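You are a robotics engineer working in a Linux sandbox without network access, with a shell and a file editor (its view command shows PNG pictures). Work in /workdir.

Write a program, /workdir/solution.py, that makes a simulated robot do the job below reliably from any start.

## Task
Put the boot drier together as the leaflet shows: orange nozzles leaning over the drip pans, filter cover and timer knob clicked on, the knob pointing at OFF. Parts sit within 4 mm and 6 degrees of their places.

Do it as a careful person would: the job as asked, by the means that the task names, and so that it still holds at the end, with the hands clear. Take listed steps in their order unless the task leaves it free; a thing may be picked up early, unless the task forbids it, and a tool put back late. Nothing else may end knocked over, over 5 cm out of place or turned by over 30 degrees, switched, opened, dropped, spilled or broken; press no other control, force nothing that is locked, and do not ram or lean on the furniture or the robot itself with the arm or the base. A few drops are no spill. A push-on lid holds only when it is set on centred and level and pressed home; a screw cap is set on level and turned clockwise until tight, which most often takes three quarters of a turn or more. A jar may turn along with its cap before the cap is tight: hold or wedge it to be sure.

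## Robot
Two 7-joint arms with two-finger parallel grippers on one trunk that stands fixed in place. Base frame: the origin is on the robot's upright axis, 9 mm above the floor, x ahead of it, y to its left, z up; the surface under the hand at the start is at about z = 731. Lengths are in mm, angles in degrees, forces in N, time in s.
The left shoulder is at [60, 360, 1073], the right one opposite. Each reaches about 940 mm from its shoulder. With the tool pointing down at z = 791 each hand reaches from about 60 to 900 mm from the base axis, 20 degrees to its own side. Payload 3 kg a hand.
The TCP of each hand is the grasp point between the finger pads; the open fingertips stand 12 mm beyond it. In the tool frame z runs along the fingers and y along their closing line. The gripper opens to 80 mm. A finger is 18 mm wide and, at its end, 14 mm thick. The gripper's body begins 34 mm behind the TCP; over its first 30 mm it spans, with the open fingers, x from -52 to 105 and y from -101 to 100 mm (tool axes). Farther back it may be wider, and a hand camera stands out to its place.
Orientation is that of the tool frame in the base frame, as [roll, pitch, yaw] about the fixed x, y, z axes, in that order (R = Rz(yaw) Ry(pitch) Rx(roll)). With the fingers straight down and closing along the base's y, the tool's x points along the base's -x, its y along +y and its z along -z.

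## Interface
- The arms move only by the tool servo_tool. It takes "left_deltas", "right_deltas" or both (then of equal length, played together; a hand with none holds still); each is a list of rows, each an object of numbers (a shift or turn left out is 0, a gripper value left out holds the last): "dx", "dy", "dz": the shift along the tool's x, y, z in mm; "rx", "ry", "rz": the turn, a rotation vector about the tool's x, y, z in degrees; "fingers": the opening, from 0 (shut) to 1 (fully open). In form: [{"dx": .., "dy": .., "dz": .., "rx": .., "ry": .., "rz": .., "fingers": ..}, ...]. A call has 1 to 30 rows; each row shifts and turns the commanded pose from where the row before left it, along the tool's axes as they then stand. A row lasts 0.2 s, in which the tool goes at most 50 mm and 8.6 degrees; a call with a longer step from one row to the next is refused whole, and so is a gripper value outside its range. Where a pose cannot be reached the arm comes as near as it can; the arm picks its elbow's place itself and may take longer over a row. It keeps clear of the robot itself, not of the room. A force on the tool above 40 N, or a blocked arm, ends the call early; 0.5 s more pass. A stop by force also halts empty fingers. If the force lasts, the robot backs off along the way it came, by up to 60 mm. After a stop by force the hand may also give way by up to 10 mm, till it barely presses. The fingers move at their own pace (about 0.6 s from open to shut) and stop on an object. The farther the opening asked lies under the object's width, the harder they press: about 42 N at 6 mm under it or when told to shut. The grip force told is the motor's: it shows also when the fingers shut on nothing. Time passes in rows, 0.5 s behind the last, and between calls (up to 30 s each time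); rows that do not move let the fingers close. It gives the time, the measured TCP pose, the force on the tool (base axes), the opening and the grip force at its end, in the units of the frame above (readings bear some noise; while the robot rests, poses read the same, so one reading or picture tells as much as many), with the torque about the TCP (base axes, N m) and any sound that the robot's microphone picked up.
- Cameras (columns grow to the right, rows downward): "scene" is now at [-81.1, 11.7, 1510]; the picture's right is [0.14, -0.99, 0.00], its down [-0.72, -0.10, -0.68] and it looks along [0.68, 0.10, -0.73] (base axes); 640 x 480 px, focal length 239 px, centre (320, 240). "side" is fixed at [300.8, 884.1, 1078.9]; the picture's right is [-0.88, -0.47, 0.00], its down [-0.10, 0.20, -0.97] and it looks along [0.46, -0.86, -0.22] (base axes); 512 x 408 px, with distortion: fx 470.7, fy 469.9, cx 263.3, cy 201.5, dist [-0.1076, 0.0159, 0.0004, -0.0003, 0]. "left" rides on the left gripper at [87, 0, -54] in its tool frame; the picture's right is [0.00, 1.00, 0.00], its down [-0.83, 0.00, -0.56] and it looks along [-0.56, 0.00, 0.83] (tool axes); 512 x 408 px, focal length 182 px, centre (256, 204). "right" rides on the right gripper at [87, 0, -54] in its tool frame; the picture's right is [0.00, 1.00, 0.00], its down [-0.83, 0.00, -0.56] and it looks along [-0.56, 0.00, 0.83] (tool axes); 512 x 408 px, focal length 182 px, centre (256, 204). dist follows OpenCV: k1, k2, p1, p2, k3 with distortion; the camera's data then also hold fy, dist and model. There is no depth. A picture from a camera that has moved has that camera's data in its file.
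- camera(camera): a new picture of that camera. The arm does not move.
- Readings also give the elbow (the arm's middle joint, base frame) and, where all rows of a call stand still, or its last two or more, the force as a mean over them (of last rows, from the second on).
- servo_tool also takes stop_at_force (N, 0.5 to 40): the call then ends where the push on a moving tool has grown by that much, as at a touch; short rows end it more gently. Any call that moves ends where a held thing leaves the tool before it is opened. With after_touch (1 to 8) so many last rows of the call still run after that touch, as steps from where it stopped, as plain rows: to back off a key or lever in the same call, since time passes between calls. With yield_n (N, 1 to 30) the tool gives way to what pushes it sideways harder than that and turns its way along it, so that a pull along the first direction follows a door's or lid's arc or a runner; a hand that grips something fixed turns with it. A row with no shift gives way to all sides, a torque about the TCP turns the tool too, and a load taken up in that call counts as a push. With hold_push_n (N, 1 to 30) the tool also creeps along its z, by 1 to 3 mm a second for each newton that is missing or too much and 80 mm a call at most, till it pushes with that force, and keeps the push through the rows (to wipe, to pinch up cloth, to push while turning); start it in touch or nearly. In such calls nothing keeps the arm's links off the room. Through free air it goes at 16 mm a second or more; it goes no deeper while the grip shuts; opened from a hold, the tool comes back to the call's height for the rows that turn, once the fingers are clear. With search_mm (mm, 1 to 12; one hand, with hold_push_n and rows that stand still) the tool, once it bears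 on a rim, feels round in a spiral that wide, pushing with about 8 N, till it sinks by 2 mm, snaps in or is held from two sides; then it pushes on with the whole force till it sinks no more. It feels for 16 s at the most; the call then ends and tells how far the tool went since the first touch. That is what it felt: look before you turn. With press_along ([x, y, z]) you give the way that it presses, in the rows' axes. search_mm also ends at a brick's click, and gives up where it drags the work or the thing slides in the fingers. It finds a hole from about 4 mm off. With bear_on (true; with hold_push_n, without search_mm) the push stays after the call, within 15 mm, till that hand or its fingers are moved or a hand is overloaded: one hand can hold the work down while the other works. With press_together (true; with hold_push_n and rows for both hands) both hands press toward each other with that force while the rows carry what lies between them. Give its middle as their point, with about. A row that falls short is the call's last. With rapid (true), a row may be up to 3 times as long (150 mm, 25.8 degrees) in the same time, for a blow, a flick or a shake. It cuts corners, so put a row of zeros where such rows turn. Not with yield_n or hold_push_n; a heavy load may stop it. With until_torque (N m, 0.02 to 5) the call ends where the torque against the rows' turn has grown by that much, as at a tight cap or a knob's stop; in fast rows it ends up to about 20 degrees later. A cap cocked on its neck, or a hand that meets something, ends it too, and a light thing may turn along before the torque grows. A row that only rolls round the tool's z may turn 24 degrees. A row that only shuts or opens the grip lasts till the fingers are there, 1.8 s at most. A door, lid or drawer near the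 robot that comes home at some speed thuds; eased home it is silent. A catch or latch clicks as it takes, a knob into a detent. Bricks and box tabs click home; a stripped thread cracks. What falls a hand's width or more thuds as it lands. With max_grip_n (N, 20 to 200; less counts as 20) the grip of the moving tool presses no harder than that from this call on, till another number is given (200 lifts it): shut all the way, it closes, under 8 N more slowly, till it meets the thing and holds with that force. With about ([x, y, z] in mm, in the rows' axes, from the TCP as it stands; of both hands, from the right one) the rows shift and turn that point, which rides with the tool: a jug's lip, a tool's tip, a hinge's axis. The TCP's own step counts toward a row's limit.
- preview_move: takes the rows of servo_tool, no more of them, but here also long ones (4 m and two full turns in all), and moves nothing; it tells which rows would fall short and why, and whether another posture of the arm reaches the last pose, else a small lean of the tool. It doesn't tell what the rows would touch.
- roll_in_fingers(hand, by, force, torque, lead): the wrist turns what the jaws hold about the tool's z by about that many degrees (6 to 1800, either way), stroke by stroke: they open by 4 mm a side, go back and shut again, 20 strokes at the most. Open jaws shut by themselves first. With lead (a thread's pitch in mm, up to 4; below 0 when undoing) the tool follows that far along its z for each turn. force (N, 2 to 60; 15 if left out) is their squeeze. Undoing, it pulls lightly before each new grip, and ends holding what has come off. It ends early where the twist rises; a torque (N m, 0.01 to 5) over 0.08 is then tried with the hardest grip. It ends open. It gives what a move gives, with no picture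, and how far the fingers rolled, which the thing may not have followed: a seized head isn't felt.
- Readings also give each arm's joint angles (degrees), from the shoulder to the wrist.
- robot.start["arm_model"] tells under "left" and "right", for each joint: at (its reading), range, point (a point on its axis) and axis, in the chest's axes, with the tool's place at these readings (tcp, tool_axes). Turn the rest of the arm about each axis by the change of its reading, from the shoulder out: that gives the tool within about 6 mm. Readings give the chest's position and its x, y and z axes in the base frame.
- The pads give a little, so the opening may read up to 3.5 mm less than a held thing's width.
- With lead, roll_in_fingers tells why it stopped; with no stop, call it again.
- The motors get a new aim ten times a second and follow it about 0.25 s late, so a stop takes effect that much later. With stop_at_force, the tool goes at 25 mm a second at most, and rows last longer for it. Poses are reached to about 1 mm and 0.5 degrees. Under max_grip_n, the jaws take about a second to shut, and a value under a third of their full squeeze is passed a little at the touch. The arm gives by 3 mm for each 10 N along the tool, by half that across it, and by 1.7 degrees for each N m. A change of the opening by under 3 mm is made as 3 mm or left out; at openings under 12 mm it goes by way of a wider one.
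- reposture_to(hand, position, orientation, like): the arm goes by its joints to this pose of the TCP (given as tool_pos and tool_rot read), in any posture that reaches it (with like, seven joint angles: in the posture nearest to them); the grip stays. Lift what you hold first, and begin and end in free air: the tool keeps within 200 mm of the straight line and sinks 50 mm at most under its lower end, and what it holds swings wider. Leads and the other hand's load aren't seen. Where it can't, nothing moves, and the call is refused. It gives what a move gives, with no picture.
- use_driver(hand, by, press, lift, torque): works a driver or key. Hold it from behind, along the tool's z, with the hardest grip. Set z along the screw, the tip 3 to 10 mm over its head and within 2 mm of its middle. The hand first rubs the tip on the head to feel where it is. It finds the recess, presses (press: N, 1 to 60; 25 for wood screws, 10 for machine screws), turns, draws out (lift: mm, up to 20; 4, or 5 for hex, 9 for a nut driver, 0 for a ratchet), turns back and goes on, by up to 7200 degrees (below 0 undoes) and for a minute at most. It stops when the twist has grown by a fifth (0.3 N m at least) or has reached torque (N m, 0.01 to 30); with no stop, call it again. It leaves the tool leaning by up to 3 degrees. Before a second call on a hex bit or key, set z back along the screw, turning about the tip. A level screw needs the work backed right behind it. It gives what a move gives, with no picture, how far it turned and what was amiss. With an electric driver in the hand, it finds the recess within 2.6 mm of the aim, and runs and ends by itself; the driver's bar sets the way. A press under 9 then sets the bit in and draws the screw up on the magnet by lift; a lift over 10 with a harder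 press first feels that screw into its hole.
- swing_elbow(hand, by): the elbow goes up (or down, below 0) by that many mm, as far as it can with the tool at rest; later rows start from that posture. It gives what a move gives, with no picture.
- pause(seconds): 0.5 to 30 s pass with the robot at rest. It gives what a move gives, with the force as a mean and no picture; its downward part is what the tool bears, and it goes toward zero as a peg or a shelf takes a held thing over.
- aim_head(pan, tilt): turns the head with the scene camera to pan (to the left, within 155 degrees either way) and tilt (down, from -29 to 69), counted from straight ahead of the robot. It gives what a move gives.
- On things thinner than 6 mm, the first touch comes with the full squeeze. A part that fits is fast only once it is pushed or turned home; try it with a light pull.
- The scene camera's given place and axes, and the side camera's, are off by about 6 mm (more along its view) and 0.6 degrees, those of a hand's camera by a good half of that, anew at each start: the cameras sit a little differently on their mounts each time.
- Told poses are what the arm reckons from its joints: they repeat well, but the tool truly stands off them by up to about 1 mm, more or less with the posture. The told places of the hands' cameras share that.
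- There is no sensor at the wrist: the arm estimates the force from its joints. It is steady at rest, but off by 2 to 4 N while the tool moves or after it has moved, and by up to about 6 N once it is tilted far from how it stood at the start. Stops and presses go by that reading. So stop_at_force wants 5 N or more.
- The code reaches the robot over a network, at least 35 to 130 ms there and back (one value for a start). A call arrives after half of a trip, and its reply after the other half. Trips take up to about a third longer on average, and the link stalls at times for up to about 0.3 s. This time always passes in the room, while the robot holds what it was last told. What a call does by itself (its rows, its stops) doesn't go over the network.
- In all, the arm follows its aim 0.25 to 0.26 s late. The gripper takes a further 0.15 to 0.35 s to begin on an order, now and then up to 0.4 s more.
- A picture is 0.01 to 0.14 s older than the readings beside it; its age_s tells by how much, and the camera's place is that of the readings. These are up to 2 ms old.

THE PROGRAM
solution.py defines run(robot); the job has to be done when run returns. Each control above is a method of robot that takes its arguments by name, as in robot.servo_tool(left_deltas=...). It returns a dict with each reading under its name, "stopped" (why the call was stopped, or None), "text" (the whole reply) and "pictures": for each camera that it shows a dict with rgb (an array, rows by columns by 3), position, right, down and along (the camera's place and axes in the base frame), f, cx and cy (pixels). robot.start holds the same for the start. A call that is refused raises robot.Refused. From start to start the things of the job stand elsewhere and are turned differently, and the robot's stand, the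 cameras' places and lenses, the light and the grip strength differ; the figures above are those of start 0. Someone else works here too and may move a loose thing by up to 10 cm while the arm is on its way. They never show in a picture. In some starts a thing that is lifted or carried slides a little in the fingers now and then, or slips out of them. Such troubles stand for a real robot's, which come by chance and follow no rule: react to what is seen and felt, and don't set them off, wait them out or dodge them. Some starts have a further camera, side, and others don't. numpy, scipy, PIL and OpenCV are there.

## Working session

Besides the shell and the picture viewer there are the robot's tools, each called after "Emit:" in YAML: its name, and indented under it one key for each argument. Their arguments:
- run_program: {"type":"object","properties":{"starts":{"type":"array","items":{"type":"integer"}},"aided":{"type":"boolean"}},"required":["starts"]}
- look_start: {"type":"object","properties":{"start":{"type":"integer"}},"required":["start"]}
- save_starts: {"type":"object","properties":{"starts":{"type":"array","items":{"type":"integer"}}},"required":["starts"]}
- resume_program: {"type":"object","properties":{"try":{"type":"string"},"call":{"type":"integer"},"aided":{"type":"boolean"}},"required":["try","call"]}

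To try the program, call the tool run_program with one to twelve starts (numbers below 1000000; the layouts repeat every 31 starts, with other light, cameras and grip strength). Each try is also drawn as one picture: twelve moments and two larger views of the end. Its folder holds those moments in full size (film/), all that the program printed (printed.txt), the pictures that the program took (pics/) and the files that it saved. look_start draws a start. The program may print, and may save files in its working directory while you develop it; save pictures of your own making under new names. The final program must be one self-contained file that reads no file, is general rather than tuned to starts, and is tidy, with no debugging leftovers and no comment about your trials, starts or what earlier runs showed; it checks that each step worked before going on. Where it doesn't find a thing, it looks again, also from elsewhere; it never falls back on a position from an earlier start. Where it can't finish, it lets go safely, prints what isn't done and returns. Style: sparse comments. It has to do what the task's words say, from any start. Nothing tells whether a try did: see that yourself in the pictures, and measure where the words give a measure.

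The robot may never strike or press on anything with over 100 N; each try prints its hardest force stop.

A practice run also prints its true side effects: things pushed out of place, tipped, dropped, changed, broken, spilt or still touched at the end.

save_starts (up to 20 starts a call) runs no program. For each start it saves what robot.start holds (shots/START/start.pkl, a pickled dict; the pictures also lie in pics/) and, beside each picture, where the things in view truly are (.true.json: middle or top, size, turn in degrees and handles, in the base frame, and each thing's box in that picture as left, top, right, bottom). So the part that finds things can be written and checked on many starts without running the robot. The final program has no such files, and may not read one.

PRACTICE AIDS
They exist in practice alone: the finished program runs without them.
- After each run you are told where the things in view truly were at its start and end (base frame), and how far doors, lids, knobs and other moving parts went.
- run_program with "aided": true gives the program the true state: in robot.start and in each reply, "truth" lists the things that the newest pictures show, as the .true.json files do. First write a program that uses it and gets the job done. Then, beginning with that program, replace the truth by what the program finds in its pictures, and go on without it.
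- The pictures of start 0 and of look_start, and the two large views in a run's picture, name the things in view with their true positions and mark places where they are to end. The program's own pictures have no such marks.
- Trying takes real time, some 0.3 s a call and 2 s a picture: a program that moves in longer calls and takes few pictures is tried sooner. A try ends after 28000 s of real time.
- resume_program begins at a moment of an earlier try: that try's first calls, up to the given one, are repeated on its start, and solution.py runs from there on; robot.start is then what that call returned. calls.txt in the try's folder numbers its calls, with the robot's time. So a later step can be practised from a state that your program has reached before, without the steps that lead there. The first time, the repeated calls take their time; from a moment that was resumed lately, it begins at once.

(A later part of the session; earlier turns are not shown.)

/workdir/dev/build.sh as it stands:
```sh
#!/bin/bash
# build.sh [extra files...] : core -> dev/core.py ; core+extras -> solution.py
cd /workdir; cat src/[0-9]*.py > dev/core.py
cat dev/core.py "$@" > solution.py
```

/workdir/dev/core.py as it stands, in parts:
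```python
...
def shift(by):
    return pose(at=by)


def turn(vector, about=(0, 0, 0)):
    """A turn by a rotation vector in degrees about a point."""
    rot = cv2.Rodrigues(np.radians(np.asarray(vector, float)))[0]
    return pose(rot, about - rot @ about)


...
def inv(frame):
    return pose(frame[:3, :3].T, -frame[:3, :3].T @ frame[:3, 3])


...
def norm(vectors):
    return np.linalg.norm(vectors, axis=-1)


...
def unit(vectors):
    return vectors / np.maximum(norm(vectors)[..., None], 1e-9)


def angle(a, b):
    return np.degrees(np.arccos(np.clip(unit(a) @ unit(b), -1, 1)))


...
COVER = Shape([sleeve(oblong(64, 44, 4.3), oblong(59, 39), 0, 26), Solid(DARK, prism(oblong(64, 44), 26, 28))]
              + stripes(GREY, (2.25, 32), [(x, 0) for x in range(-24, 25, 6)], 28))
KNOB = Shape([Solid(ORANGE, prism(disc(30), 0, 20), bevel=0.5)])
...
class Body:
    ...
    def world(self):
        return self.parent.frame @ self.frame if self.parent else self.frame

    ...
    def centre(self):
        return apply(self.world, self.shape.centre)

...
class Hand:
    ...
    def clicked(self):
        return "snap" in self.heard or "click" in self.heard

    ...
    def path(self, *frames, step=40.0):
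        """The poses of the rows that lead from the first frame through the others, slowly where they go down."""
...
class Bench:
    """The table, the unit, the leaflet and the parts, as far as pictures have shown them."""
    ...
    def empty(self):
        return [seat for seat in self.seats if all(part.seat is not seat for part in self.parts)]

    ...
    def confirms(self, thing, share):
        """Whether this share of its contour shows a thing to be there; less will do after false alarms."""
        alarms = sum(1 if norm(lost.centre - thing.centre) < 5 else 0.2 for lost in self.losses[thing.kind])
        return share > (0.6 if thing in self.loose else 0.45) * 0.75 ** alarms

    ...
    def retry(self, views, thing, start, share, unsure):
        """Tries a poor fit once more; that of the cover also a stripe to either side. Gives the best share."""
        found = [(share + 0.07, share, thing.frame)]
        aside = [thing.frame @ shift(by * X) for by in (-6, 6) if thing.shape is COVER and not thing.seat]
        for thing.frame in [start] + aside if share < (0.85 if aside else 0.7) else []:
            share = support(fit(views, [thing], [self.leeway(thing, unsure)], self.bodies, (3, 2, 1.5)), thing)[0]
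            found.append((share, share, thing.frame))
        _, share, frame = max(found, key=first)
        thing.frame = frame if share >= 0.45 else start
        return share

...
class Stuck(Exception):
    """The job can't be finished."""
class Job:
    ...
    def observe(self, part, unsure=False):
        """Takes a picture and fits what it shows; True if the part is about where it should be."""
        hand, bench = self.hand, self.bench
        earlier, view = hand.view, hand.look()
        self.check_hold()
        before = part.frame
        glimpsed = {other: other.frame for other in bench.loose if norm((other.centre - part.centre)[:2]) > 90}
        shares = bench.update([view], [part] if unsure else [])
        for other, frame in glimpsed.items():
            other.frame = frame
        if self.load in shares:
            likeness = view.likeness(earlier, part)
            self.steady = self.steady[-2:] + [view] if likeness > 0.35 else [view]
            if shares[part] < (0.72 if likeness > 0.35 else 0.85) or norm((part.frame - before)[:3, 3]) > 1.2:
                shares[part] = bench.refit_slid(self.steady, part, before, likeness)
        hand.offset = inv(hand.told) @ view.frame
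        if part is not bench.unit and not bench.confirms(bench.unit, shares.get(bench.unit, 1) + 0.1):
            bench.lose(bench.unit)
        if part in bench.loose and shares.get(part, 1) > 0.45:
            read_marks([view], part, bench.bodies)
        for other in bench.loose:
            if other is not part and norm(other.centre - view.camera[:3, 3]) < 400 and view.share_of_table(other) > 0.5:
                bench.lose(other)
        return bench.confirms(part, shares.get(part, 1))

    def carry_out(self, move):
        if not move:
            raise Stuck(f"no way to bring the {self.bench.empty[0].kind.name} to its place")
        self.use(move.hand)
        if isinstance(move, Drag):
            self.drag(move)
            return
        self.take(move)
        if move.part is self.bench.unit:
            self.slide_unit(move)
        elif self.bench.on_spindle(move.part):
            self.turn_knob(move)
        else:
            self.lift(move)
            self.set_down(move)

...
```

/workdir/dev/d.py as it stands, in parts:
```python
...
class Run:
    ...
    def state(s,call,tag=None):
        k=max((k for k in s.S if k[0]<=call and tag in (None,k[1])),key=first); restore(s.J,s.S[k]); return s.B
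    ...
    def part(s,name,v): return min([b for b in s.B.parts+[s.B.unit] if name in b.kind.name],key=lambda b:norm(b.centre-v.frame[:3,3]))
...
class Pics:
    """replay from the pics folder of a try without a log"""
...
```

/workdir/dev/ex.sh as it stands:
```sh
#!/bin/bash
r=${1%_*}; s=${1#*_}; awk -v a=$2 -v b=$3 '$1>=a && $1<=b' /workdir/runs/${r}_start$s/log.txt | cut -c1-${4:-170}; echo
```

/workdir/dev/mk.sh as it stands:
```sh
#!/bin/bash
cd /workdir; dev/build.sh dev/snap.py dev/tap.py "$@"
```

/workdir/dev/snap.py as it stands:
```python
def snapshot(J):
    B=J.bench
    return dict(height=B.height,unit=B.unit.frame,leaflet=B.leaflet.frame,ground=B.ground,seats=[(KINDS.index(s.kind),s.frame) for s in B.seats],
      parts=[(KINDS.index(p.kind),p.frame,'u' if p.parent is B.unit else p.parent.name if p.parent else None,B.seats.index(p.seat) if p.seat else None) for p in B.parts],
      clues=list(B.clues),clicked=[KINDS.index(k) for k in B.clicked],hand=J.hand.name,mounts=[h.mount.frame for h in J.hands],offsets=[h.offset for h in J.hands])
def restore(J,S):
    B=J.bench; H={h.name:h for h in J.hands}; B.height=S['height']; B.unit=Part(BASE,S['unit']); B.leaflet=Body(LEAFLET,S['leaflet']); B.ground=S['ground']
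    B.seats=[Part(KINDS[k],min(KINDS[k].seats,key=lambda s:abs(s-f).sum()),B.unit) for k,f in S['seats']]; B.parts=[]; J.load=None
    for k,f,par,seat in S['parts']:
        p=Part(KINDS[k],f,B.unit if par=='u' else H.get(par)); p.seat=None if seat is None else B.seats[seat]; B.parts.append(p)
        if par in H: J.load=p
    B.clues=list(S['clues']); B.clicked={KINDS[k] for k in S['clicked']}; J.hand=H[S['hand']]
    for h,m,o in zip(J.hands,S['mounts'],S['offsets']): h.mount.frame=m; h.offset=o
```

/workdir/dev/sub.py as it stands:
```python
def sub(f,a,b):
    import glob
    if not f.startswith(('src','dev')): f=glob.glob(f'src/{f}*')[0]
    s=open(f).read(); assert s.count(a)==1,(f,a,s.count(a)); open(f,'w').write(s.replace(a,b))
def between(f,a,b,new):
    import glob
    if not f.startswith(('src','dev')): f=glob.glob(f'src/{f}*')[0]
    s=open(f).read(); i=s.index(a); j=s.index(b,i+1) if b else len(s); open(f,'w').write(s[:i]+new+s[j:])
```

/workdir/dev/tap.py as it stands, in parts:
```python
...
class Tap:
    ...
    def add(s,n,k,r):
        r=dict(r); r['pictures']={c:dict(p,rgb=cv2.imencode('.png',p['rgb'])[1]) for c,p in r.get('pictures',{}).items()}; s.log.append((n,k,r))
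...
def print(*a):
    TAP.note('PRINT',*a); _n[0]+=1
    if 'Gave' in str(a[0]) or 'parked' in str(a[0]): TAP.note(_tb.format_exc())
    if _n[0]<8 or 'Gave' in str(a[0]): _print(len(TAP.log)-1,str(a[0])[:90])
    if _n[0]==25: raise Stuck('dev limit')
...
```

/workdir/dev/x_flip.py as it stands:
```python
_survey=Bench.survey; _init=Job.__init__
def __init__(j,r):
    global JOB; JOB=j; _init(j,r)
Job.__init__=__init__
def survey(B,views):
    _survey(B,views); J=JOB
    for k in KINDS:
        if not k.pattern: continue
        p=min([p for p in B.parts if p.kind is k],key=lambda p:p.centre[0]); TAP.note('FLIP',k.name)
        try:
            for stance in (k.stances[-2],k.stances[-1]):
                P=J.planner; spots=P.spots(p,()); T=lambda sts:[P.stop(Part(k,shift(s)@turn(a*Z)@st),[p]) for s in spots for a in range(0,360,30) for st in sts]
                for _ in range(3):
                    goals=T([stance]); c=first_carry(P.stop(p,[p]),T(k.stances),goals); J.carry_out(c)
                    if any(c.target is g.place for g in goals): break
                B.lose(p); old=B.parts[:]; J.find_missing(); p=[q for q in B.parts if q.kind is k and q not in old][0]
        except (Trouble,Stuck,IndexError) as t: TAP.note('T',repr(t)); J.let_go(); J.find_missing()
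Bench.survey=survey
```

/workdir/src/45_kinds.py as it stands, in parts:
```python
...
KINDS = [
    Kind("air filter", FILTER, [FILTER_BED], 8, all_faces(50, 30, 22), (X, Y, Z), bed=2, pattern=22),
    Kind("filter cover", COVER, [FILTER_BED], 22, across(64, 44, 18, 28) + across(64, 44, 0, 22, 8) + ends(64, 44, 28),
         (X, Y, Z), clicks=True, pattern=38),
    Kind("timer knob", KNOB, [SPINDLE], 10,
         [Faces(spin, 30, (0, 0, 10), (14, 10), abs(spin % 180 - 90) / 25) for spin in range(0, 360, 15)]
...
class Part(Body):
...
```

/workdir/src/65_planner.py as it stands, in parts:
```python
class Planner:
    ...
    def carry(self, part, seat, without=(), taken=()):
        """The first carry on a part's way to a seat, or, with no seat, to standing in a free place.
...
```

View /workdir/pics/k.png

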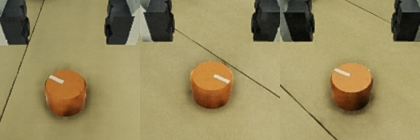

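```bash
cd /workdir && grep -E "WAYUP (co|pa|fi).*\[.*1[0-9][0-9].*\]" runs/*/log.txt | sed 's/runs.//; s/_start/_/; s/.log.txt//' | awk '{k=substr($1,1,index($1,":")); if(n[k]++<3) print}' | cut -c1-70; grep -l FLIP runs/*/log.txt | cut -c6-17 | xargs; sed -n 22,50p src/45_kinds.py | grep -v '^\s*$'; grep -n "pattern=" src/45_kinds.py | grep -o "pattern=[0-9]*" | xargs; sed -n 58,72p src/65_planner.py
```

```text
014_2:96    WAYUP co True 1.0 [[[56, 35], [55, 32], [75, 23], [53, 32]
014_2:193    WAYUP co True 1.0 [[[61, 35], [54, 32], [65, 23], [55, 32
014_2:215    WAYUP co True 1.0 [[[55, 35], [53, 32], [65, 23], [46, 32
014_4:96    WAYUP co True 1.0 [[[48, 33], [60, 31], [65, 22], [41, 31]
014_4:167    WAYUP pa True 1.0 [[[10, 34], [12, 36], [18, 25], [15, 34
014_4:309    WAYUP co True 1.0 [[[48, 33], [57, 31], [47, 22], [48, 27
014_9:47    WAYUP co False 1.0 [[[128, 30], [109, 36], [107, 32], [103
014_9:161    WAYUP pa True 1.0 [[[20, 35], [16, 37], [20, 26], [18, 25
016_120:163    WAYUP co False -1.0 -5 15 [180]
016_120:169    WAYUP co False -1.0 15 36 [180]
026_316:56    WAYUP fi False -1.0 -5 64 [165]
026_316:62    WAYUP fi False -1.0 64 92 [165]
014_start2/l 014_start4/l 014_start9/l
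class Kind:
    """A sort of part: its seats and how deep it goes in there, the faces to hold it by, and those it may lie on.
    Twins are the spins that leave it the same; likenesses also turn it end over end if its ends are alike.
    Doubts are the spins that pictures may mistake for each other."""
    def __init__(self, name, shape, places, depth, faces, sides, spins=2, flips=1, doubts=(0,), clicks=False,
                 base=None, bed=0, pattern=0):
        self.name, self.shape, self.depth, self.base = name, shape, depth, base
        self.doubts, self.clicks, self.pattern, self.flat = doubts, clicks, pattern, shape.high[2] < 30
        self.seats = [shift((*at, DECK + (base.high[2] - depth if base else bed))) for at in places]
        self.twins = np.array([turn(360 / spins * i * Z) for i in range(spins)])
        self.likenesses = np.vstack([self.twins @ turn(180 * i * X, shape.centre) for i in range(flips)])
        self.stances = [self.resting_on(unit(np.array(down, float))) for down in (-Z, *sides)]
        holds = [(flip @ grasp, *rest) for pair in faces for grasp, *rest in self.holds(pair)
                 for flip in self.likenesses[::spins]]
        self.grasps, self.widths, self.slides, self.dislikes = map(np.array, zip(*holds))
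    def resting_on(self, down):
        frame = turn(unit(np.cross(down, -Z) + 1e-6 * X) * angle(down, -Z))
        return shift(-apply(frame, self.shape.centre) * (1, 1, 0) - apply(frame, self.shape.corners).min(0) * Z) @ frame
    def holds(self, faces):
        for pitch in range(-105, 106, 15) if self.shape in (GLOVE_DUCT, BOOT_DUCT, UNIT) else range(-180, 180, 15):
            outward = abs(np.array([np.sin(np.radians(pitch)), np.cos(np.radians(pitch))]))
            border = 1 / max(outward / faces.half)
            grasp = turn(faces.tip * X, faces.middle) @ pointing(faces.middle, faces.spin, pitch)
            for beyond in (5.5, *range(3, -int(min(border + 4, 16)), -3)):
                shallow = (beyond + 9) ** 2 / 30 + (0 if self.flat else 2 * max(beyond + 3, 0))
                yield grasp @ shift(-(border + beyond) * Z), faces.width, faces.slide, faces.dislike + shallow
pattern=0 pattern=22 pattern=38 pattern=20 pattern=18
        standing, lying = table(kind.stances[0]), [] if part.upright else table(*kind.stances[1:])
        carry = first_carry(start, lying + standing * bool(goals), goals or standing)
        down = -part.world[2, :3]
        axis = unit(np.cross(-Z, down) + 0.1 * X * (down[2] > 0.99))
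        for tilt, up in [(10, 0), (10, 4), (10, 8)] + [(tilt, 8) for tilt in range(15, 130, 15)]:
            if not carry and tilt < angle(down, -Z) - 50:
                carry = first_carry(start, lying, table(shift(up * Z) @ kind.resting_on(apply(turn(tilt * axis), -Z))))
        return carry

    def ways_out(self, part, others):
        """How far it is from each place on the table, round the things, to a free and handy one."""
        places = self.bench.ground[0]
        room = distances(np.c_[places, np.full(len(places), self.bench.height)], others, 70)
        tree = cKDTree(places)
        links = tree.sparse_distance_matrix(tree, 45).multiply(1 + 30 * (1 - room / 70) ** 4)
```

```bash
cd /workdir && grep -n "self.place\b\|def first_carry\|def stop" src/6*.py | head; dev/mk.sh dev/x_flip.py
```

```text
src/60_plan.py:106:        self.hands, self.place, self.bodies, self.floor, kind = hands, place, bodies, floor, place.kind
src/60_plan.py:123:        tools = self.place.world @ self.twins[ways] @ self.place.kind.grasps[grasps]
src/60_plan.py:131:        kind, holds = self.place.kind, holds[~self.checked[holds]]
src/60_plan.py:139:                gaps = clearances(hand, entries, openings, self.bodies + [self.place], self.floor)
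src/60_plan.py:142:                if self.place.parent:
src/60_plan.py:170:def first_carry(start, between, goals):
src/65_planner.py:8:    def stop(self, place, without=(), more=()):
```

Emit:
run_program:
  starts: [436,437,438,439]
  aided: true

```text
start 436: the program ran to its end; ended at 1224 s after 633 calls; force stops 0; side effects: none; picture: runs/045_start436/film.png
truly, at the start (base frame, mm): drier unit middle [667.0, 175.0, 785.0], turned -86.0 degrees; boot duct middle [454.0, 285.0, 797.0], turned 131.0 degrees; boot nozzle middle [669.0, 503.0, 794.0], turned -4.0 degrees; glove duct middle [858.0, 126.0, 777.0], turned 73.0 degrees; glove paddle middle [718.0, 371.0, 795.0], turned 138.0 degrees; drip pan middle [536.0, 435.0, 758.0], turned -144.0 degrees; boot duct middle [763.0, -41.0, 797.0], turned -21.0 degrees; boot nozzle middle [797.0, -163.0, 794.0], turned -72.0 degrees; glove duct middle [431.0, -17.0, 777.0], turned 153.0 degrees; glove paddle middle [616.0, -231.0, 795.0], turned -58.0 degrees; drip pan middle [559.0, -36.0, 758.0], turned 165.0 degrees; air filter middle [483.0, 202.0, 760.0], turned -95.0 degrees; cedar block middle [696.0, -264.0, 762.0], turned 162.0 degrees; filter cover middle [443.0, 107.0, 763.0], turned 132.0 degrees; timer knob middle [710.0, -160.0, 759.0], turned 4.0 degrees; leaflet middle [1001.0, -167.0, 882.0], turned -89.0 degrees
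truly, at the end (base frame, mm): drier unit middle [667.0, 174.0, 785.0], turned -85.0 degrees; boot duct middle [706.0, 288.0, 850.0], turned -86.0 degrees; boot nozzle middle [692.0, 286.0, 924.0], turned -86.0 degrees; glove duct middle [724.0, 140.0, 830.0], turned -85.0 degrees; glove paddle middle [718.0, 217.0, 887.0], turned 94.0 degrees; drip pan middle [621.0, 277.0, 811.0], turned -86.0 degrees; boot duct middle [724.0, 69.0, 850.0], turned 95.0 degrees; boot nozzle middle [710.0, 68.0, 924.0], turned -85.0 degrees; glove duct middle [718.0, 217.0, 830.0], turned -86.0 degrees; glove paddle middle [724.0, 140.0, 887.0], turned -85.0 degrees; drip pan middle [637.0, 66.0, 811.0], turned 95.0 degrees; air filter middle [623.0, 201.0, 815.0], turned 95.0 degrees; cedar block middle [675.0, 175.0, 815.0], turned -177.0 degrees; filter cover middle [623.0, 201.0, 816.0], turned 95.0 degrees; timer knob middle [624.0, 131.0, 812.0], turned -86.0 degrees; splash guard middle [702.0, -778.0, 760.0], turned -85.0 degrees
309 the cedar block left the fingers
492 the boot duct left the fingers

start 437: the program ran to its end; ended at 1215 s after 685 calls; force stops 0; side effects: none; picture: runs/045_start437/film.png
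truly, at the start (base frame, mm): drier unit middle [674.0, 23.0, 776.0], turned -88.0 degrees; boot duct middle [673.0, 237.0, 788.0], turned -24.0 degrees; boot nozzle middle [765.0, 245.0, 786.0], turned -37.0 degrees; glove duct middle [876.0, 20.0, 768.0], turned 93.0 degrees; glove paddle middle [679.0, 389.0, 787.0], turned -94.0 degrees; drip pan middle [389.0, 215.0, 750.0], turned -91.0 degrees; boot duct middle [598.0, -367.0, 788.0], turned 41.0 degrees; boot nozzle middle [596.0, -227.0, 786.0], turned 56.0 degrees; glove duct middle [827.0, -289.0, 768.0], turned -56.0 degrees; glove paddle middle [490.0, -42.0, 787.0], turned 127.0 degrees; drip pan middle [542.0, -123.0, 750.0], turned 80.0 degrees; air filter middle [524.0, 59.0, 752.0], turned -65.0 degrees; cedar block middle [712.0, -186.0, 754.0], turned 125.0 degrees; filter cover middle [407.0, 87.0, 755.0], turned 149.0 degrees; timer knob middle [545.0, -301.0, 751.0], turned 39.0 degrees
truly, at the end (base frame, mm): drier unit middle [674.0, 23.0, 776.0], turned -88.0 degrees; boot duct middle [719.0, 135.0, 841.0], turned 92.0 degrees; boot nozzle middle [705.0, 134.0, 916.0], turned -88.0 degrees; glove duct middle [730.0, -13.0, 821.0], turned 91.0 degrees; glove paddle middle [727.0, 64.0, 879.0], turned -88.0 degrees; drip pan middle [633.0, 127.0, 803.0], turned -88.0 degrees; boot duct middle [727.0, -85.0, 841.0], turned -88.0 degrees; boot nozzle middle [714.0, -85.0, 916.0], turned -88.0 degrees; glove duct middle [727.0, 63.0, 821.0], turned -88.0 degrees; glove paddle middle [730.0, -13.0, 879.0], turned 91.0 degrees; drip pan middle [640.0, -84.0, 803.0], turned 92.0 degrees; air filter middle [631.0, 51.0, 807.0], turned -88.0 degrees; cedar block middle [682.0, 24.0, 807.0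], turned 57.0 degrees; filter cover middle [631.0, 51.0, 808.0], turned 92.0 degrees; timer knob middle [630.0, -19.0, 804.0], turned -88.0 degrees; splash guard middle [636.0, -909.0, 752.0], turned -88.0 degrees
254 things have changed round the filter cover
258 things have changed round the filter cover
297 things have changed round the timer knob
499 the boot duct left the fingers
523 the boot duct left the fingers

start 438: the program ran to its end; ended at 1497 s after 816 calls; force stops 0; side effects: none; picture: runs/045_start438/film.png
truly, at the start (base frame, mm): drier unit middle [718.0, 118.0, 781.0], turned -85.0 degrees; boot duct middle [860.0, 257.0, 793.0], turned 14.0 degrees; boot nozzle middle [696.0, 486.0, 790.0], turned -153.0 degrees; glove duct middle [815.0, 324.0, 773.0], turned -6.0 degrees; glove paddle middle [663.0, 333.0, 791.0], turned -144.0 degrees; drip pan middle [525.0, 312.0, 754.0], turned 125.0 degrees; boot duct middle [721.0, -79.0, 793.0], turned -57.0 degrees; boot nozzle middle [815.0, -160.0, 790.0], turned -31.0 degrees; glove duct middle [640.0, -106.0, 773.0], turned 77.0 degrees; glove paddle middle [783.0, -255.0, 791.0], turned -149.0 degrees; drip pan middle [525.0, -40.0, 754.0], turned -147.0 degrees; air filter middle [450.0, 171.0, 756.0], turned -134.0 degrees; cedar block middle [719.0, -255.0, 758.0], turned 138.0 degrees; filter cover middle [453.0, 63.0, 760.0], turned 63.0 degrees; timer knob middle [548.0, -205.0, 755.0], turned 56.0 degrees
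truly, at the end (base frame, mm): drier unit middle [718.0, 118.0, 781.0], turned -85.0 degrees; boot duct middle [757.0, 232.0, 846.0], turned -85.0 degrees; boot nozzle middle [743.0, 231.0, 920.0], turned -85.0 degrees; glove duct middle [775.0, 85.0, 826.0], turned -85.0 degrees; glove paddle middle [769.0, 161.0, 883.0], turned -85.0 degrees; drip pan middle [672.0, 220.0, 807.0], turned 95.0 degrees; boot duct middle [775.0, 13.0, 846.0], turned -86.0 degrees; boot nozzle middle [761.0, 12.0, 920.0], turned -86.0 degrees; glove duct middle [769.0, 161.0, 826.0], turned -85.0 degrees; glove paddle middle [775.0, 85.0, 883.0], turned 95.0 degrees; drip pan middle [689.0, 10.0, 807.0], turned -85.0 degrees; air filter middle [674.0, 145.0, 812.0], turned 95.0 degrees; cedar block middle [726.0, 119.0, 811.0], turned 112.0 degrees; filter cover middle [673.0, 145.0, 813.0], turned 95.0 degrees; timer knob middle [675.0, 75.0, 809.0], turned -84.0 degrees; splash guard middle [748.0, -807.0, 756.0], turned -83.0 degrees
412 things have changed round the timer knob
536 the drip pan isn't where it was
602 the drier unit isn't where it was

start 439: the program ran to its end; ended at 1381 s after 772 calls; force stops 0; side effects: none; picture: runs/045_start439/film.png
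truly, at the start (base frame, mm): drier unit middle [752.0, 252.0, 768.0], turned -6.0 degrees; boot duct middle [446.0, 504.0, 780.0], turned 9.0 degrees; boot nozzle middle [657.0, 426.0, 778.0], turned -54.0 degrees; glove duct middle [537.0, 508.0, 760.0], turned -70.0 degrees; glove paddle middle [842.0, 439.0, 779.0], turned -1.0 degrees; drip pan middle [481.0, 388.0, 742.0], turned 55.0 degrees; boot duct middle [487.0, 70.0, 780.0], turned 144.0 degrees; boot nozzle middle [733.0, -28.0, 778.0], turned 66.0 degrees; glove duct middle [638.0, 95.0, 760.0], turned -46.0 degrees; glove paddle middle [732.0, -137.0, 779.0], turned -91.0 degrees; drip pan middle [585.0, -45.0, 742.0], turned -98.0 degrees; air filter middle [512.0, 152.0, 744.0], turned 162.0 degrees; cedar block middle [661.0, -57.0, 746.0], turned -10.0 degrees; filter cover middle [537.0, 264.0, 747.0], turned -71.0 degrees; timer knob middle [619.0, -219.0, 743.0], turned -55.0 degrees
truly, at the end (base frame, mm): drier unit middle [727.0, 238.0, 768.0], turned -5.0 degrees; boot duct middle [623.0, 296.0, 833.0], turned 174.0 degrees; boot nozzle middle [621.0, 283.0, 908.0], turned -6.0 degrees; glove duct middle [694.0, 296.0, 813.0], turned -6.0 degrees; glove paddle middle [695.0, 296.0, 871.0], turned 174.0 degrees; drip pan middle [829.0, 190.0, 795.0], turned 175.0 degrees; boot duct middle [841.0, 276.0, 833.0], turned 174.0 degrees; boot nozzle middle [840.0, 262.0, 908.0], turned -6.0 degrees; glove duct middle [771.0, 288.0, 813.0], turned -5.0 degrees; glove paddle middle [771.0, 288.0, 871.0], turned 175.0 degrees; drip pan middle [619.0, 210.0, 795.0], turned 175.0 degrees; air filter middle [694.0, 199.0, 799.0], turned -5.0 degrees; cedar block middle [728.0, 247.0, 799.0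], turned 91.0 degrees; filter cover middle [694.0, 199.0, 800.0], turned -5.0 degrees; timer knob middle [763.0, 189.0, 796.0], turned -7.0 degrees; pot stand middle [651.0, -923.0, 768.0], turned -86.0 degrees
489 things have changed round the timer knob
```

```bash
cd /workdir && export OMP_NUM_THREADS=1; python dev/ev.py 045 | grep "^045" | cut -c1-200; for d in runs/045*; do grep -E "WAYUP" $d/log.txt | grep -E "\[.*1[0-9][0-9].*\]" | awk '{printf "%s:%s z%s %s>%s %s%s | ",$1,$3,$5,$6,$7,$8,$9}'; echo; done
```

```text
045_start436 634 calls 1223.5 s 24 carries 18 slid? 16 ['cedar block 0.3 z0.7 y0 t180', 'timer knob 1.1 z0.7 y-1 t0']
045_start437 686 calls 1215.3 s 28 carries 23 slid? 16 ['timer knob 0.7 z0.7 y0 t0']
045_start438 817 calls 1496.6 s 30 carries 22 slid? 16 ['timer knob 1.1 z1.7 y1 t0']
045_start439 773 calls 1381.1 s 30 carries 22 slid? 16 ['timer knob 0.4 z0.7 y-2 t0']
152:co z-1.0 19>55 [180] | 165:co z-1.0 -5>87 [180] | 217:co z-1.0 87>102 [180] | 
124:co z-1.0 15>50 [180] | 137:co z-1.0 -5>79 [180] | 232:co z-1.0 79>96 [180] | 
130:fi z-1.0 4>32 [180] | 143:fi z-1.0 5>64 [180] | 217:co z-1.0 16>53 [180] | 230:co z-1.0 -5>84 [180] | 308:fi z-1.0 64>92 [180] | 358:co z-1.0 84>113 [180] | 
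155:fi z-1.0 3>31 [180] | 168:fi z-1.0 -5>65 [180] | 269:co z-1.0 16>54 [180] | 282:co z-1.0 -5>83 [180] | 388:fi z-1.0 65>92 [180] | 437:co z-1.0 83>86 [180] | 
```

```bash
cd /workdir && export OMP_NUM_THREADS=1; for d in runs/045*; do grep -E "FLIP| T " $d/log.txt | cut -c1-50 | sed 's/no way to bring//' | xargs -d'\n'; done; dev/ex.sh 045_438 594 625 120 | grep -v -E "WAYUP|FOUND|SLID"; dev/ex.sh 045_437 245 262 130| grep -v -E "WAYUP|SLID"; sed -n 100,200p src/60_plan.py | grep -v '^\s*$'
```

```text
28 FLIP air filter 40 T Trouble('the air filter left the fingers') 53 FLIP filter cover 165 FLIP timer knob 165 T Stuck(' the air filter to its 165 FLIP drip pan 176 T Trouble('the drip pan left the fingers')
28 FLIP air filter 34 T Trouble('things have changed round the air fi 48 FLIP filter cover 137 FLIP timer knob 137 T Stuck(' the air filter to its 137 FLIP drip pan
28 FLIP air filter 143 FLIP filter cover 230 FLIP timer knob 230 T Stuck(' the air filter to its 230 FLIP drip pan
28 FLIP air filter 168 FLIP filter cover 282 FLIP timer knob 282 T Stuck(' the air filter to its 282 FLIP drip pan
596    see [-1.1 -0.8 -0.6] gd77 gd98 no89 bd81 pa91
598    grip 30.0 32.2 [ 0.8 -0.6 -0.2]
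601    see [-0.1 -0.  -1.7] U28 gd71 no83 bd79 pa90 ('held', [-0.8, -0.1, -0.0], [-0.0, -0.0, 0.0])
602 PRINT the drier unit isn't where it was
619    see [-0.4 -0.8 -1. ] U82 bd91 gp94 gd87 ce87 no84 kn84 bd81 co85 pa88 pa91

249    see [ 0.1 -0.4 -0.8] gp97 co83
249 CARRY filter cover left cost 43 w 44 56.0 at [439. 340. 771.] lean 60 30 seat [-2.9  0.  28. ]
254    see [ 0.6  0.  -1.2] U66 bd96 co73 pa89
254 PRINT things have changed round the filter cover
254 CARRY filter cover left cost 39 w 44 56.0 at [440. 342. 777.] lean 60 30 seat [-1.4  0.  25.4]
258    see [ 0.3  0.8 -0.1] U68 bd97 co86 pa92
258 PRINT things have changed round the filter cover
258 CARRY filter cover left cost 39 w 44 56.0 at [440. 343. 783.] lean 60 30 seat [-1.4  0.  25.4]
262    see [-0.1  0.3 -0.6] U70 bd98 gp92 co65 pa96

class Stop:
    """A pose at which a part may be taken up or set down, with the cost of each hand's each grasp there.
    The gaps to other things are worked out only for the grasps that are asked about."""
    def __init__(self, hands, place, bodies, floor, twists=(0,)):
        self.hands, self.place, self.bodies, self.floor, kind = hands, place, bodies, floor, place.kind
        self.twists, self.twins = (np.array(a) for a in zip(*itertools.product(twists, kind.twins)))
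        ways, grasps = np.indices((len(self.twins), len(kind.grasps))).reshape(2, -1)
        tools = self.tools(ways, grasps)
        sight = unit((tools @ CAMERA)[:, :3, 3] - place.centre)
        lowest = spread(tools, GRIPPER_CORNERS)[..., 2].min(1) - floor
        costs = kind.dislikes[grasps] + ramp(norm(sight[:, :2]), -0.5, 0.6) + abs(self.twists[ways]) * 0.8
        holding = np.concatenate([fitting_grasps(kind) & straightening_grasps(kind, twist) for twist in self.twists])
        costs[(lowest < 1) | ~holding] = np.inf
        able = np.isfinite(costs)
        self.costs = np.tile(costs, (len(hands), 1))
        self.costs[:, able] += [reach_costs(hand, tools[able]) for hand in hands]
        self.costs = self.costs.reshape(len(hands), len(self.twins), -1)
        self.best = self.costs.min(1).ravel()
        self.checked = ~np.isfinite(self.best)
    def tools(self, ways, grasps):
        tools = self.place.world @ self.twins[ways] @ self.place.kind.grasps[grasps]
        if self.twists.any():
            tips, twists = tools @ shift(12 * Z), Rotation.from_rotvec(np.outer(self.twists[ways], Z), degrees=True)
            tips[:, :3, :3] = twists.as_matrix() @ tips[:, :3, :3]
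            return tips @ shift(-12 * Z)
        return tools
    def check(self, holds):
        kind, holds = self.place.kind, holds[~self.checked[holds]]
        asked = np.isin(np.arange(len(self.best)), holds).reshape(len(self.hands), 1, -1) & np.isfinite(self.costs)
        for hand, costs, which in zip(self.hands, self.costs, asked):
            ways, grasps = np.nonzero(which)
            if len(ways):
                tools, openings = self.tools(ways, grasps), loose_opening(kind.widths[grasps], self.twists[ways])
                entries = tools.copy()
                entries[:, :3, 3] -= tools[:, :3, 2] * kind.slides[grasps, None]
                gaps = clearances(hand, entries, openings, self.bodies + [self.place], self.floor)
                if kind.slides[grasps].any():
                    gaps = np.minimum(gaps, clearances(hand, tools, openings, self.bodies, self.floor))
                if self.place.parent:
                    gaps = np.minimum(gaps, 2 * clearances(hand, tools, kind.widths[grasps], self.bodies, self.floor))
                costs[which] += ramp(gaps, 2, ROOMY)
        self.best, self.checked[holds] = self.costs.min(1).ravel(), True
    def least(self):
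        while not self.checked[self.best.argmin()]:
            self.check(np.argsort(np.where(self.checked, np.inf, self.best))[:30])
        return self.best.min()
class Carry:
    """One hand takes a part up by one grasp and sets it down at a target."""
    def __init__(self, source, hold, target, cost):
        self.part, self.target, self.cost, kind = source.place, target.place, cost, source.place.kind
        index, grasp = divmod(hold, len(kind.grasps))
        way = source.costs[index, :, grasp].argmin()
        self.hand, self.width, self.slide = source.hands[index], kind.widths[grasp], kind.slides[grasp]
        self.twist = source.twists[way]
        self.opening = loose_opening(self.width, self.twist)
        self.grasp = inv(self.part.world) @ source.tools([way], [grasp])[0]
        self.held = inv(target.twins[target.costs[index, :, grasp].argmin()] @ kind.grasps[grasp])
Drag = collections.namedtuple("Drag", "part hand tool by")
def first_carry(start, between, goals):
    """The first carry of the cheapest chain of carries from the start to a goal, or None."""
    stops = [start] + between + goals
    while True:
        costs = np.array([stop.best for stop in stops])
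        togo = np.r_[np.full(1 + len(between), np.inf), np.zeros(len(goals))]
        for _ in range(4 if between else 1):
            onward = costs + togo[:, None]
            total = costs + onward.min(0) + CARRY_COST
            togo = np.minimum(togo, total.min(1))
        if togo[0] == np.inf:
            return None
        at, chain = 0, []
        while togo[at] > 0:
            hold = total[at].argmin()
            source, at = stops[at], onward[:, hold].argmin()
            chain.append((source, hold, stops[at]))
        unsure = [(one, other) for one, hold, other in chain if not (one.checked[hold] and other.checked[hold])]
        if not unsure:
            return Carry(*chain[0], togo[0])
        for one, other in unsure:
            holds = np.argsort(np.where(one.checked & other.checked, np.inf, one.best + other.best))[:30]
            one.check(holds)
            other.check(holds)
```

```bash
cd /workdir && export OMP_NUM_THREADS=1; cat > /tmp/e.py <<'E'
import sys; sys.path.insert(0,'dev')
from sub import sub
sub('70','''        if part is not bench.unit and not bench.confirms(bench.unit, shares.get(bench.unit, 1) + 0.1):
''','''        over_unit = part is not bench.unit and norm((part.centre - bench.unit.centre)[:2]) < 130
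        if over_unit and not bench.confirms(bench.unit, shares.get(bench.unit, 1) + 0.1):
''')
sub('50','''        aside = [thing.frame @ shift(by * X) for by in (-6, 6) if thing.shape is COVER and not thing.seat]
''','''        striped = thing.shape is COVER and not thing.seat and (thing.parent or thing.upright)
        aside = [thing.frame @ shift(by * X) for by in (-6, 6) if striped]
''')
E
python /tmp/e.py; dev/mk.sh; sed -n 68,72p src/45_kinds.py | cut -c1-125; grep -n "def next_move" -A62 src/65_planner.py | cut -d- -f2- | grep -v '^\s*$'; grep -n "def fitting_grasps" -A12 src/60_plan.py| cut -d- -f2-; cat > dev/t86.py <<'E'
from d import *
R=Run('045_438')
for ki in (2,4):
  k=KINDS[ki]
  for si,st in enumerate(k.stances):
    if not si: continue
    for at in ((548,-205),(800,420),(420,0)):
        B=R.state(28); B.parts=[p for p in B.parts if norm(p.centre[:2]-at)>90 and p.kind is not k]; p=Part(k,shift((*at,B.height))@turn(40*Z)@st); B.parts.append(p)
        t=time.time(); c=R.J.planner.carry(p,[s for s in B.seats if s.kind is k][0])
        print(k.name,p.world[2,:3].round(1),at,c and (round(c.cost),c.width,round(angle(-Z,(p.world@c.grasp)[:3,2])),'->',c.target.world[2,:3].round(2),round(c.target.centre[2]-B.height),round(angle(-Z,(c.target.world@inv(c.held))[:3,2]))),'%.0fs'%(time.time()-t))
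E
python dev/t86.py | sed 's/np.int64//; s/array//'
```

```text
    Kind("cedar block", CEDAR, [CEDAR_CUP], 10, [Faces(0, 26, (0, 0, 13), (12, 13))] + ends(21, 21, 26)[:1], (X,),
         spins=24, flips=2),
    Kind("drip pan", PAN, PAN_BEDS, 5, all_faces(54, 64, 18), (X, Y, Z), doubts=(0, 90), pattern=18),
    Kind("glove duct", GLOVE_DUCT, GLOVE_PORTS, 16, across(30, 26, 29, 55) + ends(30, 26, 55)[:1], (X, Y), flips=2,
         doubts=(0, 45, 90, 135)),
191:    def next_move(self):
        bench = self.bench
        buried = self.buried and any_of(part for part in bench.loose if part.kind is self.buried.kind
                                        and norm(part.centre - self.buried.centre) < 110)
        if buried and buried.kind is not bench.empty[0].kind:
            move = self.advance(buried) or self.dig_out(buried)
        else:
            move = self.shift_unit()
        if not move:
            pairs = self.pairings()
            move = any_of(plan(*pair) for plan in (self.carry, self.advance, self.dig_out) for pair in pairs)
        if isinstance(move, Carry) and move.target in bench.seats:
            move = any_of(self.advance(part) for part in self.shut_in([move.target]) if part is not move.part) or move
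        if isinstance(move, Carry) and move.part is buried:
            self.buried = None
        return move
74:def fitting_grasps(kind):
    """Which of a kind's grasps keep the gripper, but for its pads, off the part itself."""
    palm = GRIPPER_POINTS[norm(GRIPPER_POINTS) < 80] + 3 * Z

    def gap(grasp, opening):
        finger = FINGER_POINTS + opening / 2 * Y
        points = apply(grasp, np.vstack([finger, finger * (1, -1, 1), palm]))
        return min(solid.outer.distance(points).min() for solid in kind.shape.solids[:3])

    return np.array([gap(grasp, loose_opening(width)) > 1 and gap(grasp, width) > -1.2
                     for grasp, width in zip(kind.grasps, kind.widths)])

Traceback (most recent call last):
  File "/workdir/dev/t86.py", line 8, in <module>
    B=R.state(28); B.parts=[p for p in B.parts if norm(p.centre[:2]-at)>90 and p.kind is not k]; p=Part(k,shift((*at,B.height))@turn(40*Z)@st); B.parts.append(p)
  File "/workdir/dev/d.py", line 49, in state
    k=max((k for k in s.S if k[0]<=call and tag in (None,k[1])),key=first); restore(s.J,s.S[k]); return s.B
ValueError: max() iterable argument is empty
```

```bash
cd /workdir && export OMP_NUM_THREADS=1; sed -i 's/R.state(28)/R.state(33)/' dev/t86.py; python dev/t86.py | sed 's/np.int64//; s/array//'; dev/ex.sh 045_438 230 310 130 | grep -E "CARRY|FOUND \[\(|PRINT"
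```

```text
timer knob [-1.  0.  0.] (548, -205) (64, (20), 0, '->', ([-1.,  0.,  0.]), 15, 0) 3s
timer knob [-1.  0.  0.] (800, 420) (67, (20), 15, '->', ([-1.,  0.,  0.]), 15, 15) 2s
timer knob [-1.  0.  0.] (420, 0) (43, (30), 30, '->', ([-0.17,  0.  ,  0.98]), 12, 50) 1s
timer knob [ 0.  0. -1.] (548, -205) (72, (30), 0, '->', ([ 0.,  0., -1.]), 10, 0) 4s
timer knob [ 0.  0. -1.] (800, 420) (73, (30), 0, '->', ([ 0.,  0., -1.]), 10, 0) 4s
timer knob [ 0.  0. -1.] (420, 0) (72, (30), 0, '->', ([ 0.,  0., -1.]), 10, 0) 4s
drip pan [-1.  0.  0.] (548, -205) (94, (64), 0, '->', ([-1.,  0.,  0.]), 27, 0) 2s
drip pan [-1.  0.  0.] (800, 420) (95, (64), 0, '->', ([-1.,  0.,  0.]), 27, 0) 1s
drip pan [-1.  0.  0.] (420, 0) (78, (64), 60, '->', ([0., 0., 1.]), 9, 30) 1s
drip pan [ 0. -1.  0.] (548, -205) (91, (54), 0, '->', ([ 0., -1.,  0.]), 32, 0) 2s
drip pan [ 0. -1.  0.] (800, 420) (91, (54), 0, '->', ([ 0., -1.,  0.]), 32, 0) 1s
drip pan [ 0. -1.  0.] (420, 0) (75, (54), 60, '->', ([0., 0., 1.]), 9, 30) 1s
drip pan [ 0.  0. -1.] (548, -205) (124, (54), 30, '->', ([ 0., -1.,  0.]), 32, 60) 1s
drip pan [ 0.  0. -1.] (800, 420) (150, (54), 0, '->', ([ 0.,  0., -1.]), 9, 0) 2s
drip pan [ 0.  0. -1.] (420, 0) (123, (54), 30, '->', ([ 0., -1.,  0.]), 32, 60) 2s
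230    FOUND [('co', [420.0, 80.0, 759.0], [-0.0, 0.0, -1.0], (1, 180))] missing [] 2.3s
230 CARRY drip pan right cost 49 w 54 66.0 at [525. -40. 754.] lean 30 60 [ 500. -340.  777.] [-0.  -7.9 22.8]
267    FOUND [('pa', [499.0, -339.0, 776.0], [0.0, 1.0, 0.0], (301, 0))] missing [] 1.1s
267 CARRY drip pan right cost 48 w 54 66.0 at [ 499. -339.  777.] lean 60 30 [ 500. -360.  754.] [ 0.   6.7 -2.6]
301    FOUND [('pa', [500.0, -362.0, 753.0], [0.0, 0.0, -1.0], (322, 0))] missing [] 1.2s
301 CARRY air filter left cost 98 w 30 42.0 at [398. 222. 757.] lean 30 60 [480. -80. 770.] [-7.9  0.  -2.6]
```

```bash
cd /workdir && export OMP_NUM_THREADS=1; cat > dev/t87.py <<'E'
from d import *
P=Pics('044_514'); cams=[int(l.split()[0]) for l in open('runs/044_start514/calls.txt') if 'camera' in l]; print(cams[P.n.index(268)-1],cams[P.n.index(268)])
R=Run('045_438'); k=KINDS[2]
for at in ((548,-205),(800,420),(420,0)):
    B=R.state(33); B.parts=[p for p in B.parts if norm(p.centre[:2]-at)>90 and p.kind is not k]; p=Part(k,shift((*at,B.height))@turn(40*Z)@k.stances[2]); B.parts.append(p)
    for i in range(6):
        c=R.J.planner.carry(p,[s for s in B.seats if s.kind is k][0])
        print(i,c and (round(c.cost),int(c.width),round(angle(-Z,(p.world@c.grasp)[:3,2])),'->',c.target.world[2,:3].round(2).tolist(),(c.target.centre-B.height*Z).round().tolist(),round(angle(-Z,(c.target.world@inv(c.held))[:3,2]))))
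        if not c or c.target.world[2,2]>.5: break
        p.frame=c.target.world
E
python dev/t87.py
cat > dev/x_seated.py <<'E'

_seek0=Bench.seek
def _seek(B,*a,**k):
    if not B.parts:
        for s in B.seats[:2]:
            p=Part(s.kind,s.frame,B.unit); p.seat=s; B.parts.append(p)
        B.clicked.add(KINDS[1])
    return _seek0(B,*a,**k)
Bench.seek=_seek
_co=Job.carry_out; _nc=[0]
def _carry_out(j,m):
    _nc[0]+=1
    if j.bench.empty[0].shape is not KNOB or _nc[0]>14: raise Stuck('dev stop')
    _co(j,m)
Job.carry_out=_carry_out
E
dev/mk.sh dev/x_seated.py
```

```text
227 231
0 (72, 30, 0, '->', [0.0, 0.0, -1.0], [500.0, -220.0, 10.0], 0)
1 (52, 30, 30, '->', [0.0, -1.0, 0.0], [500.0, -220.0, 23.0], 60)
2 (55, 30, 60, '->', [0.0, 0.0, 1.0], [500.0, -220.0, 10.0], 30)
0 (73, 30, 0, '->', [0.0, 0.0, -1.0], [540.0, 480.0, 10.0], 0)
1 (52, 30, 30, '->', [0.0, -1.0, 0.0], [540.0, 480.0, 23.0], 60)
2 (61, 30, 41, '->', [0.0, -0.17, 0.98], [540.0, 480.0, 12.0], 51)
0 (72, 30, 0, '->', [0.0, 0.0, -1.0], [500.0, -220.0, 10.0], 0)
1 (52, 30, 30, '->', [0.0, -1.0, 0.0], [500.0, -220.0, 23.0], 60)
2 (55, 30, 60, '->', [0.0, 0.0, 1.0], [500.0, -220.0, 10.0], 30)
```

```bash
cd /workdir && ls && ls src dev | head -150 && cat dev/x_seated.py && cat dev/mk.sh dev/build.sh && wc -l src/*.py
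```

```text
dev
old
pics
runs
shots
solution.py
src
start0
dev:
adj.pkl
base0.py
build.sh
calib.py
calls.py
cols.npy
core.py
d.py
ev.py
ex.sh
fingers.pkl
hs.py
iso.py
j.py
joints.npy
knobs.pkl
lay.py
mk.sh
mont.py
pairs.pkl
par.json
pv.py
pw.py
replay.py
s504.pkl
shapefit.py
show1.py
slips.py
snap.py
sub.py
t1.py
t10.py
t11.py
t12.py
t13.py
t14.py
t15.py
t16.py
t17.py
t18.py
t19.py
t2.py
t20.py
t21.py
t22.py
t23.py
t24.py
t25.py
t26.py
t27.py
t28.py
t3.py
t30.py
t31.py
t32.py
t33.py
t34.py
t4.py
t40.py
t41.py
t42.py
t43.py
t44.py
t45.py
t46.py
t47.py
t48.py
t49.py
t5.py
t50.py
t51.py
t52.py
t53.py
t6.py
t60.py
t61.py
t62.py
t63.py
t64.py
t65.py
t66.py
t67.py
t68.py
t7.py
t70.py
t71.py
t72.py
t73.py
t74.py
t75.py
t76.py
t77.py
t78.py
t79.py
t8.py
t80.py
t81.py
t82.py
t83.py
t84.py
t85.py
t86.py
t87.py
t9.py
tab.py
tap.py
tr.py
util.py
wound.py
x_drag.py
x_drop.py
x_flip.py
x_knob.py
x_seat.py
x_seated.py
x_stick.py
x_survey.py
x_turn.py
x_unit.py

src:
10_geometry.py
20_shapes.py
30_fit.py
35_seek.py
40_arm.py
45_kinds.py
50_bench.py
60_plan.py
65_planner.py
70_job.py

_seek0=Bench.seek
def _seek(B,*a,**k):
    if not B.parts:
        for s in B.seats[:2]:
            p=Part(s.kind,s.frame,B.unit); p.seat=s; B.parts.append(p)
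        B.clicked.add(KINDS[1])
    return _seek0(B,*a,**k)
Bench.seek=_seek
_co=Job.carry_out; _nc=[0]
def _carry_out(j,m):
    _nc[0]+=1
    if j.bench.empty[0].shape is not KNOB or _nc[0]>14: raise Stuck('dev stop')
    _co(j,m)
Job.carry_out=_carry_out
#!/bin/bash
cd /workdir; dev/build.sh dev/snap.py dev/tap.py "$@"
#!/bin/bash
# build.sh [extra files...] : core -> dev/core.py ; core+extras -> solution.py
cd /workdir; cat src/[0-9]*.py > dev/core.py
cat dev/core.py "$@" > solution.py
   194 src/10_geometry.py
    66 src/20_shapes.py
   274 src/30_fit.py
   173 src/35_seek.py
   139 src/40_arm.py
   102 src/45_kinds.py
   296 src/50_bench.py
   195 src/60_plan.py
   208 src/65_planner.py
   390 src/70_job.py
  2037 total
```

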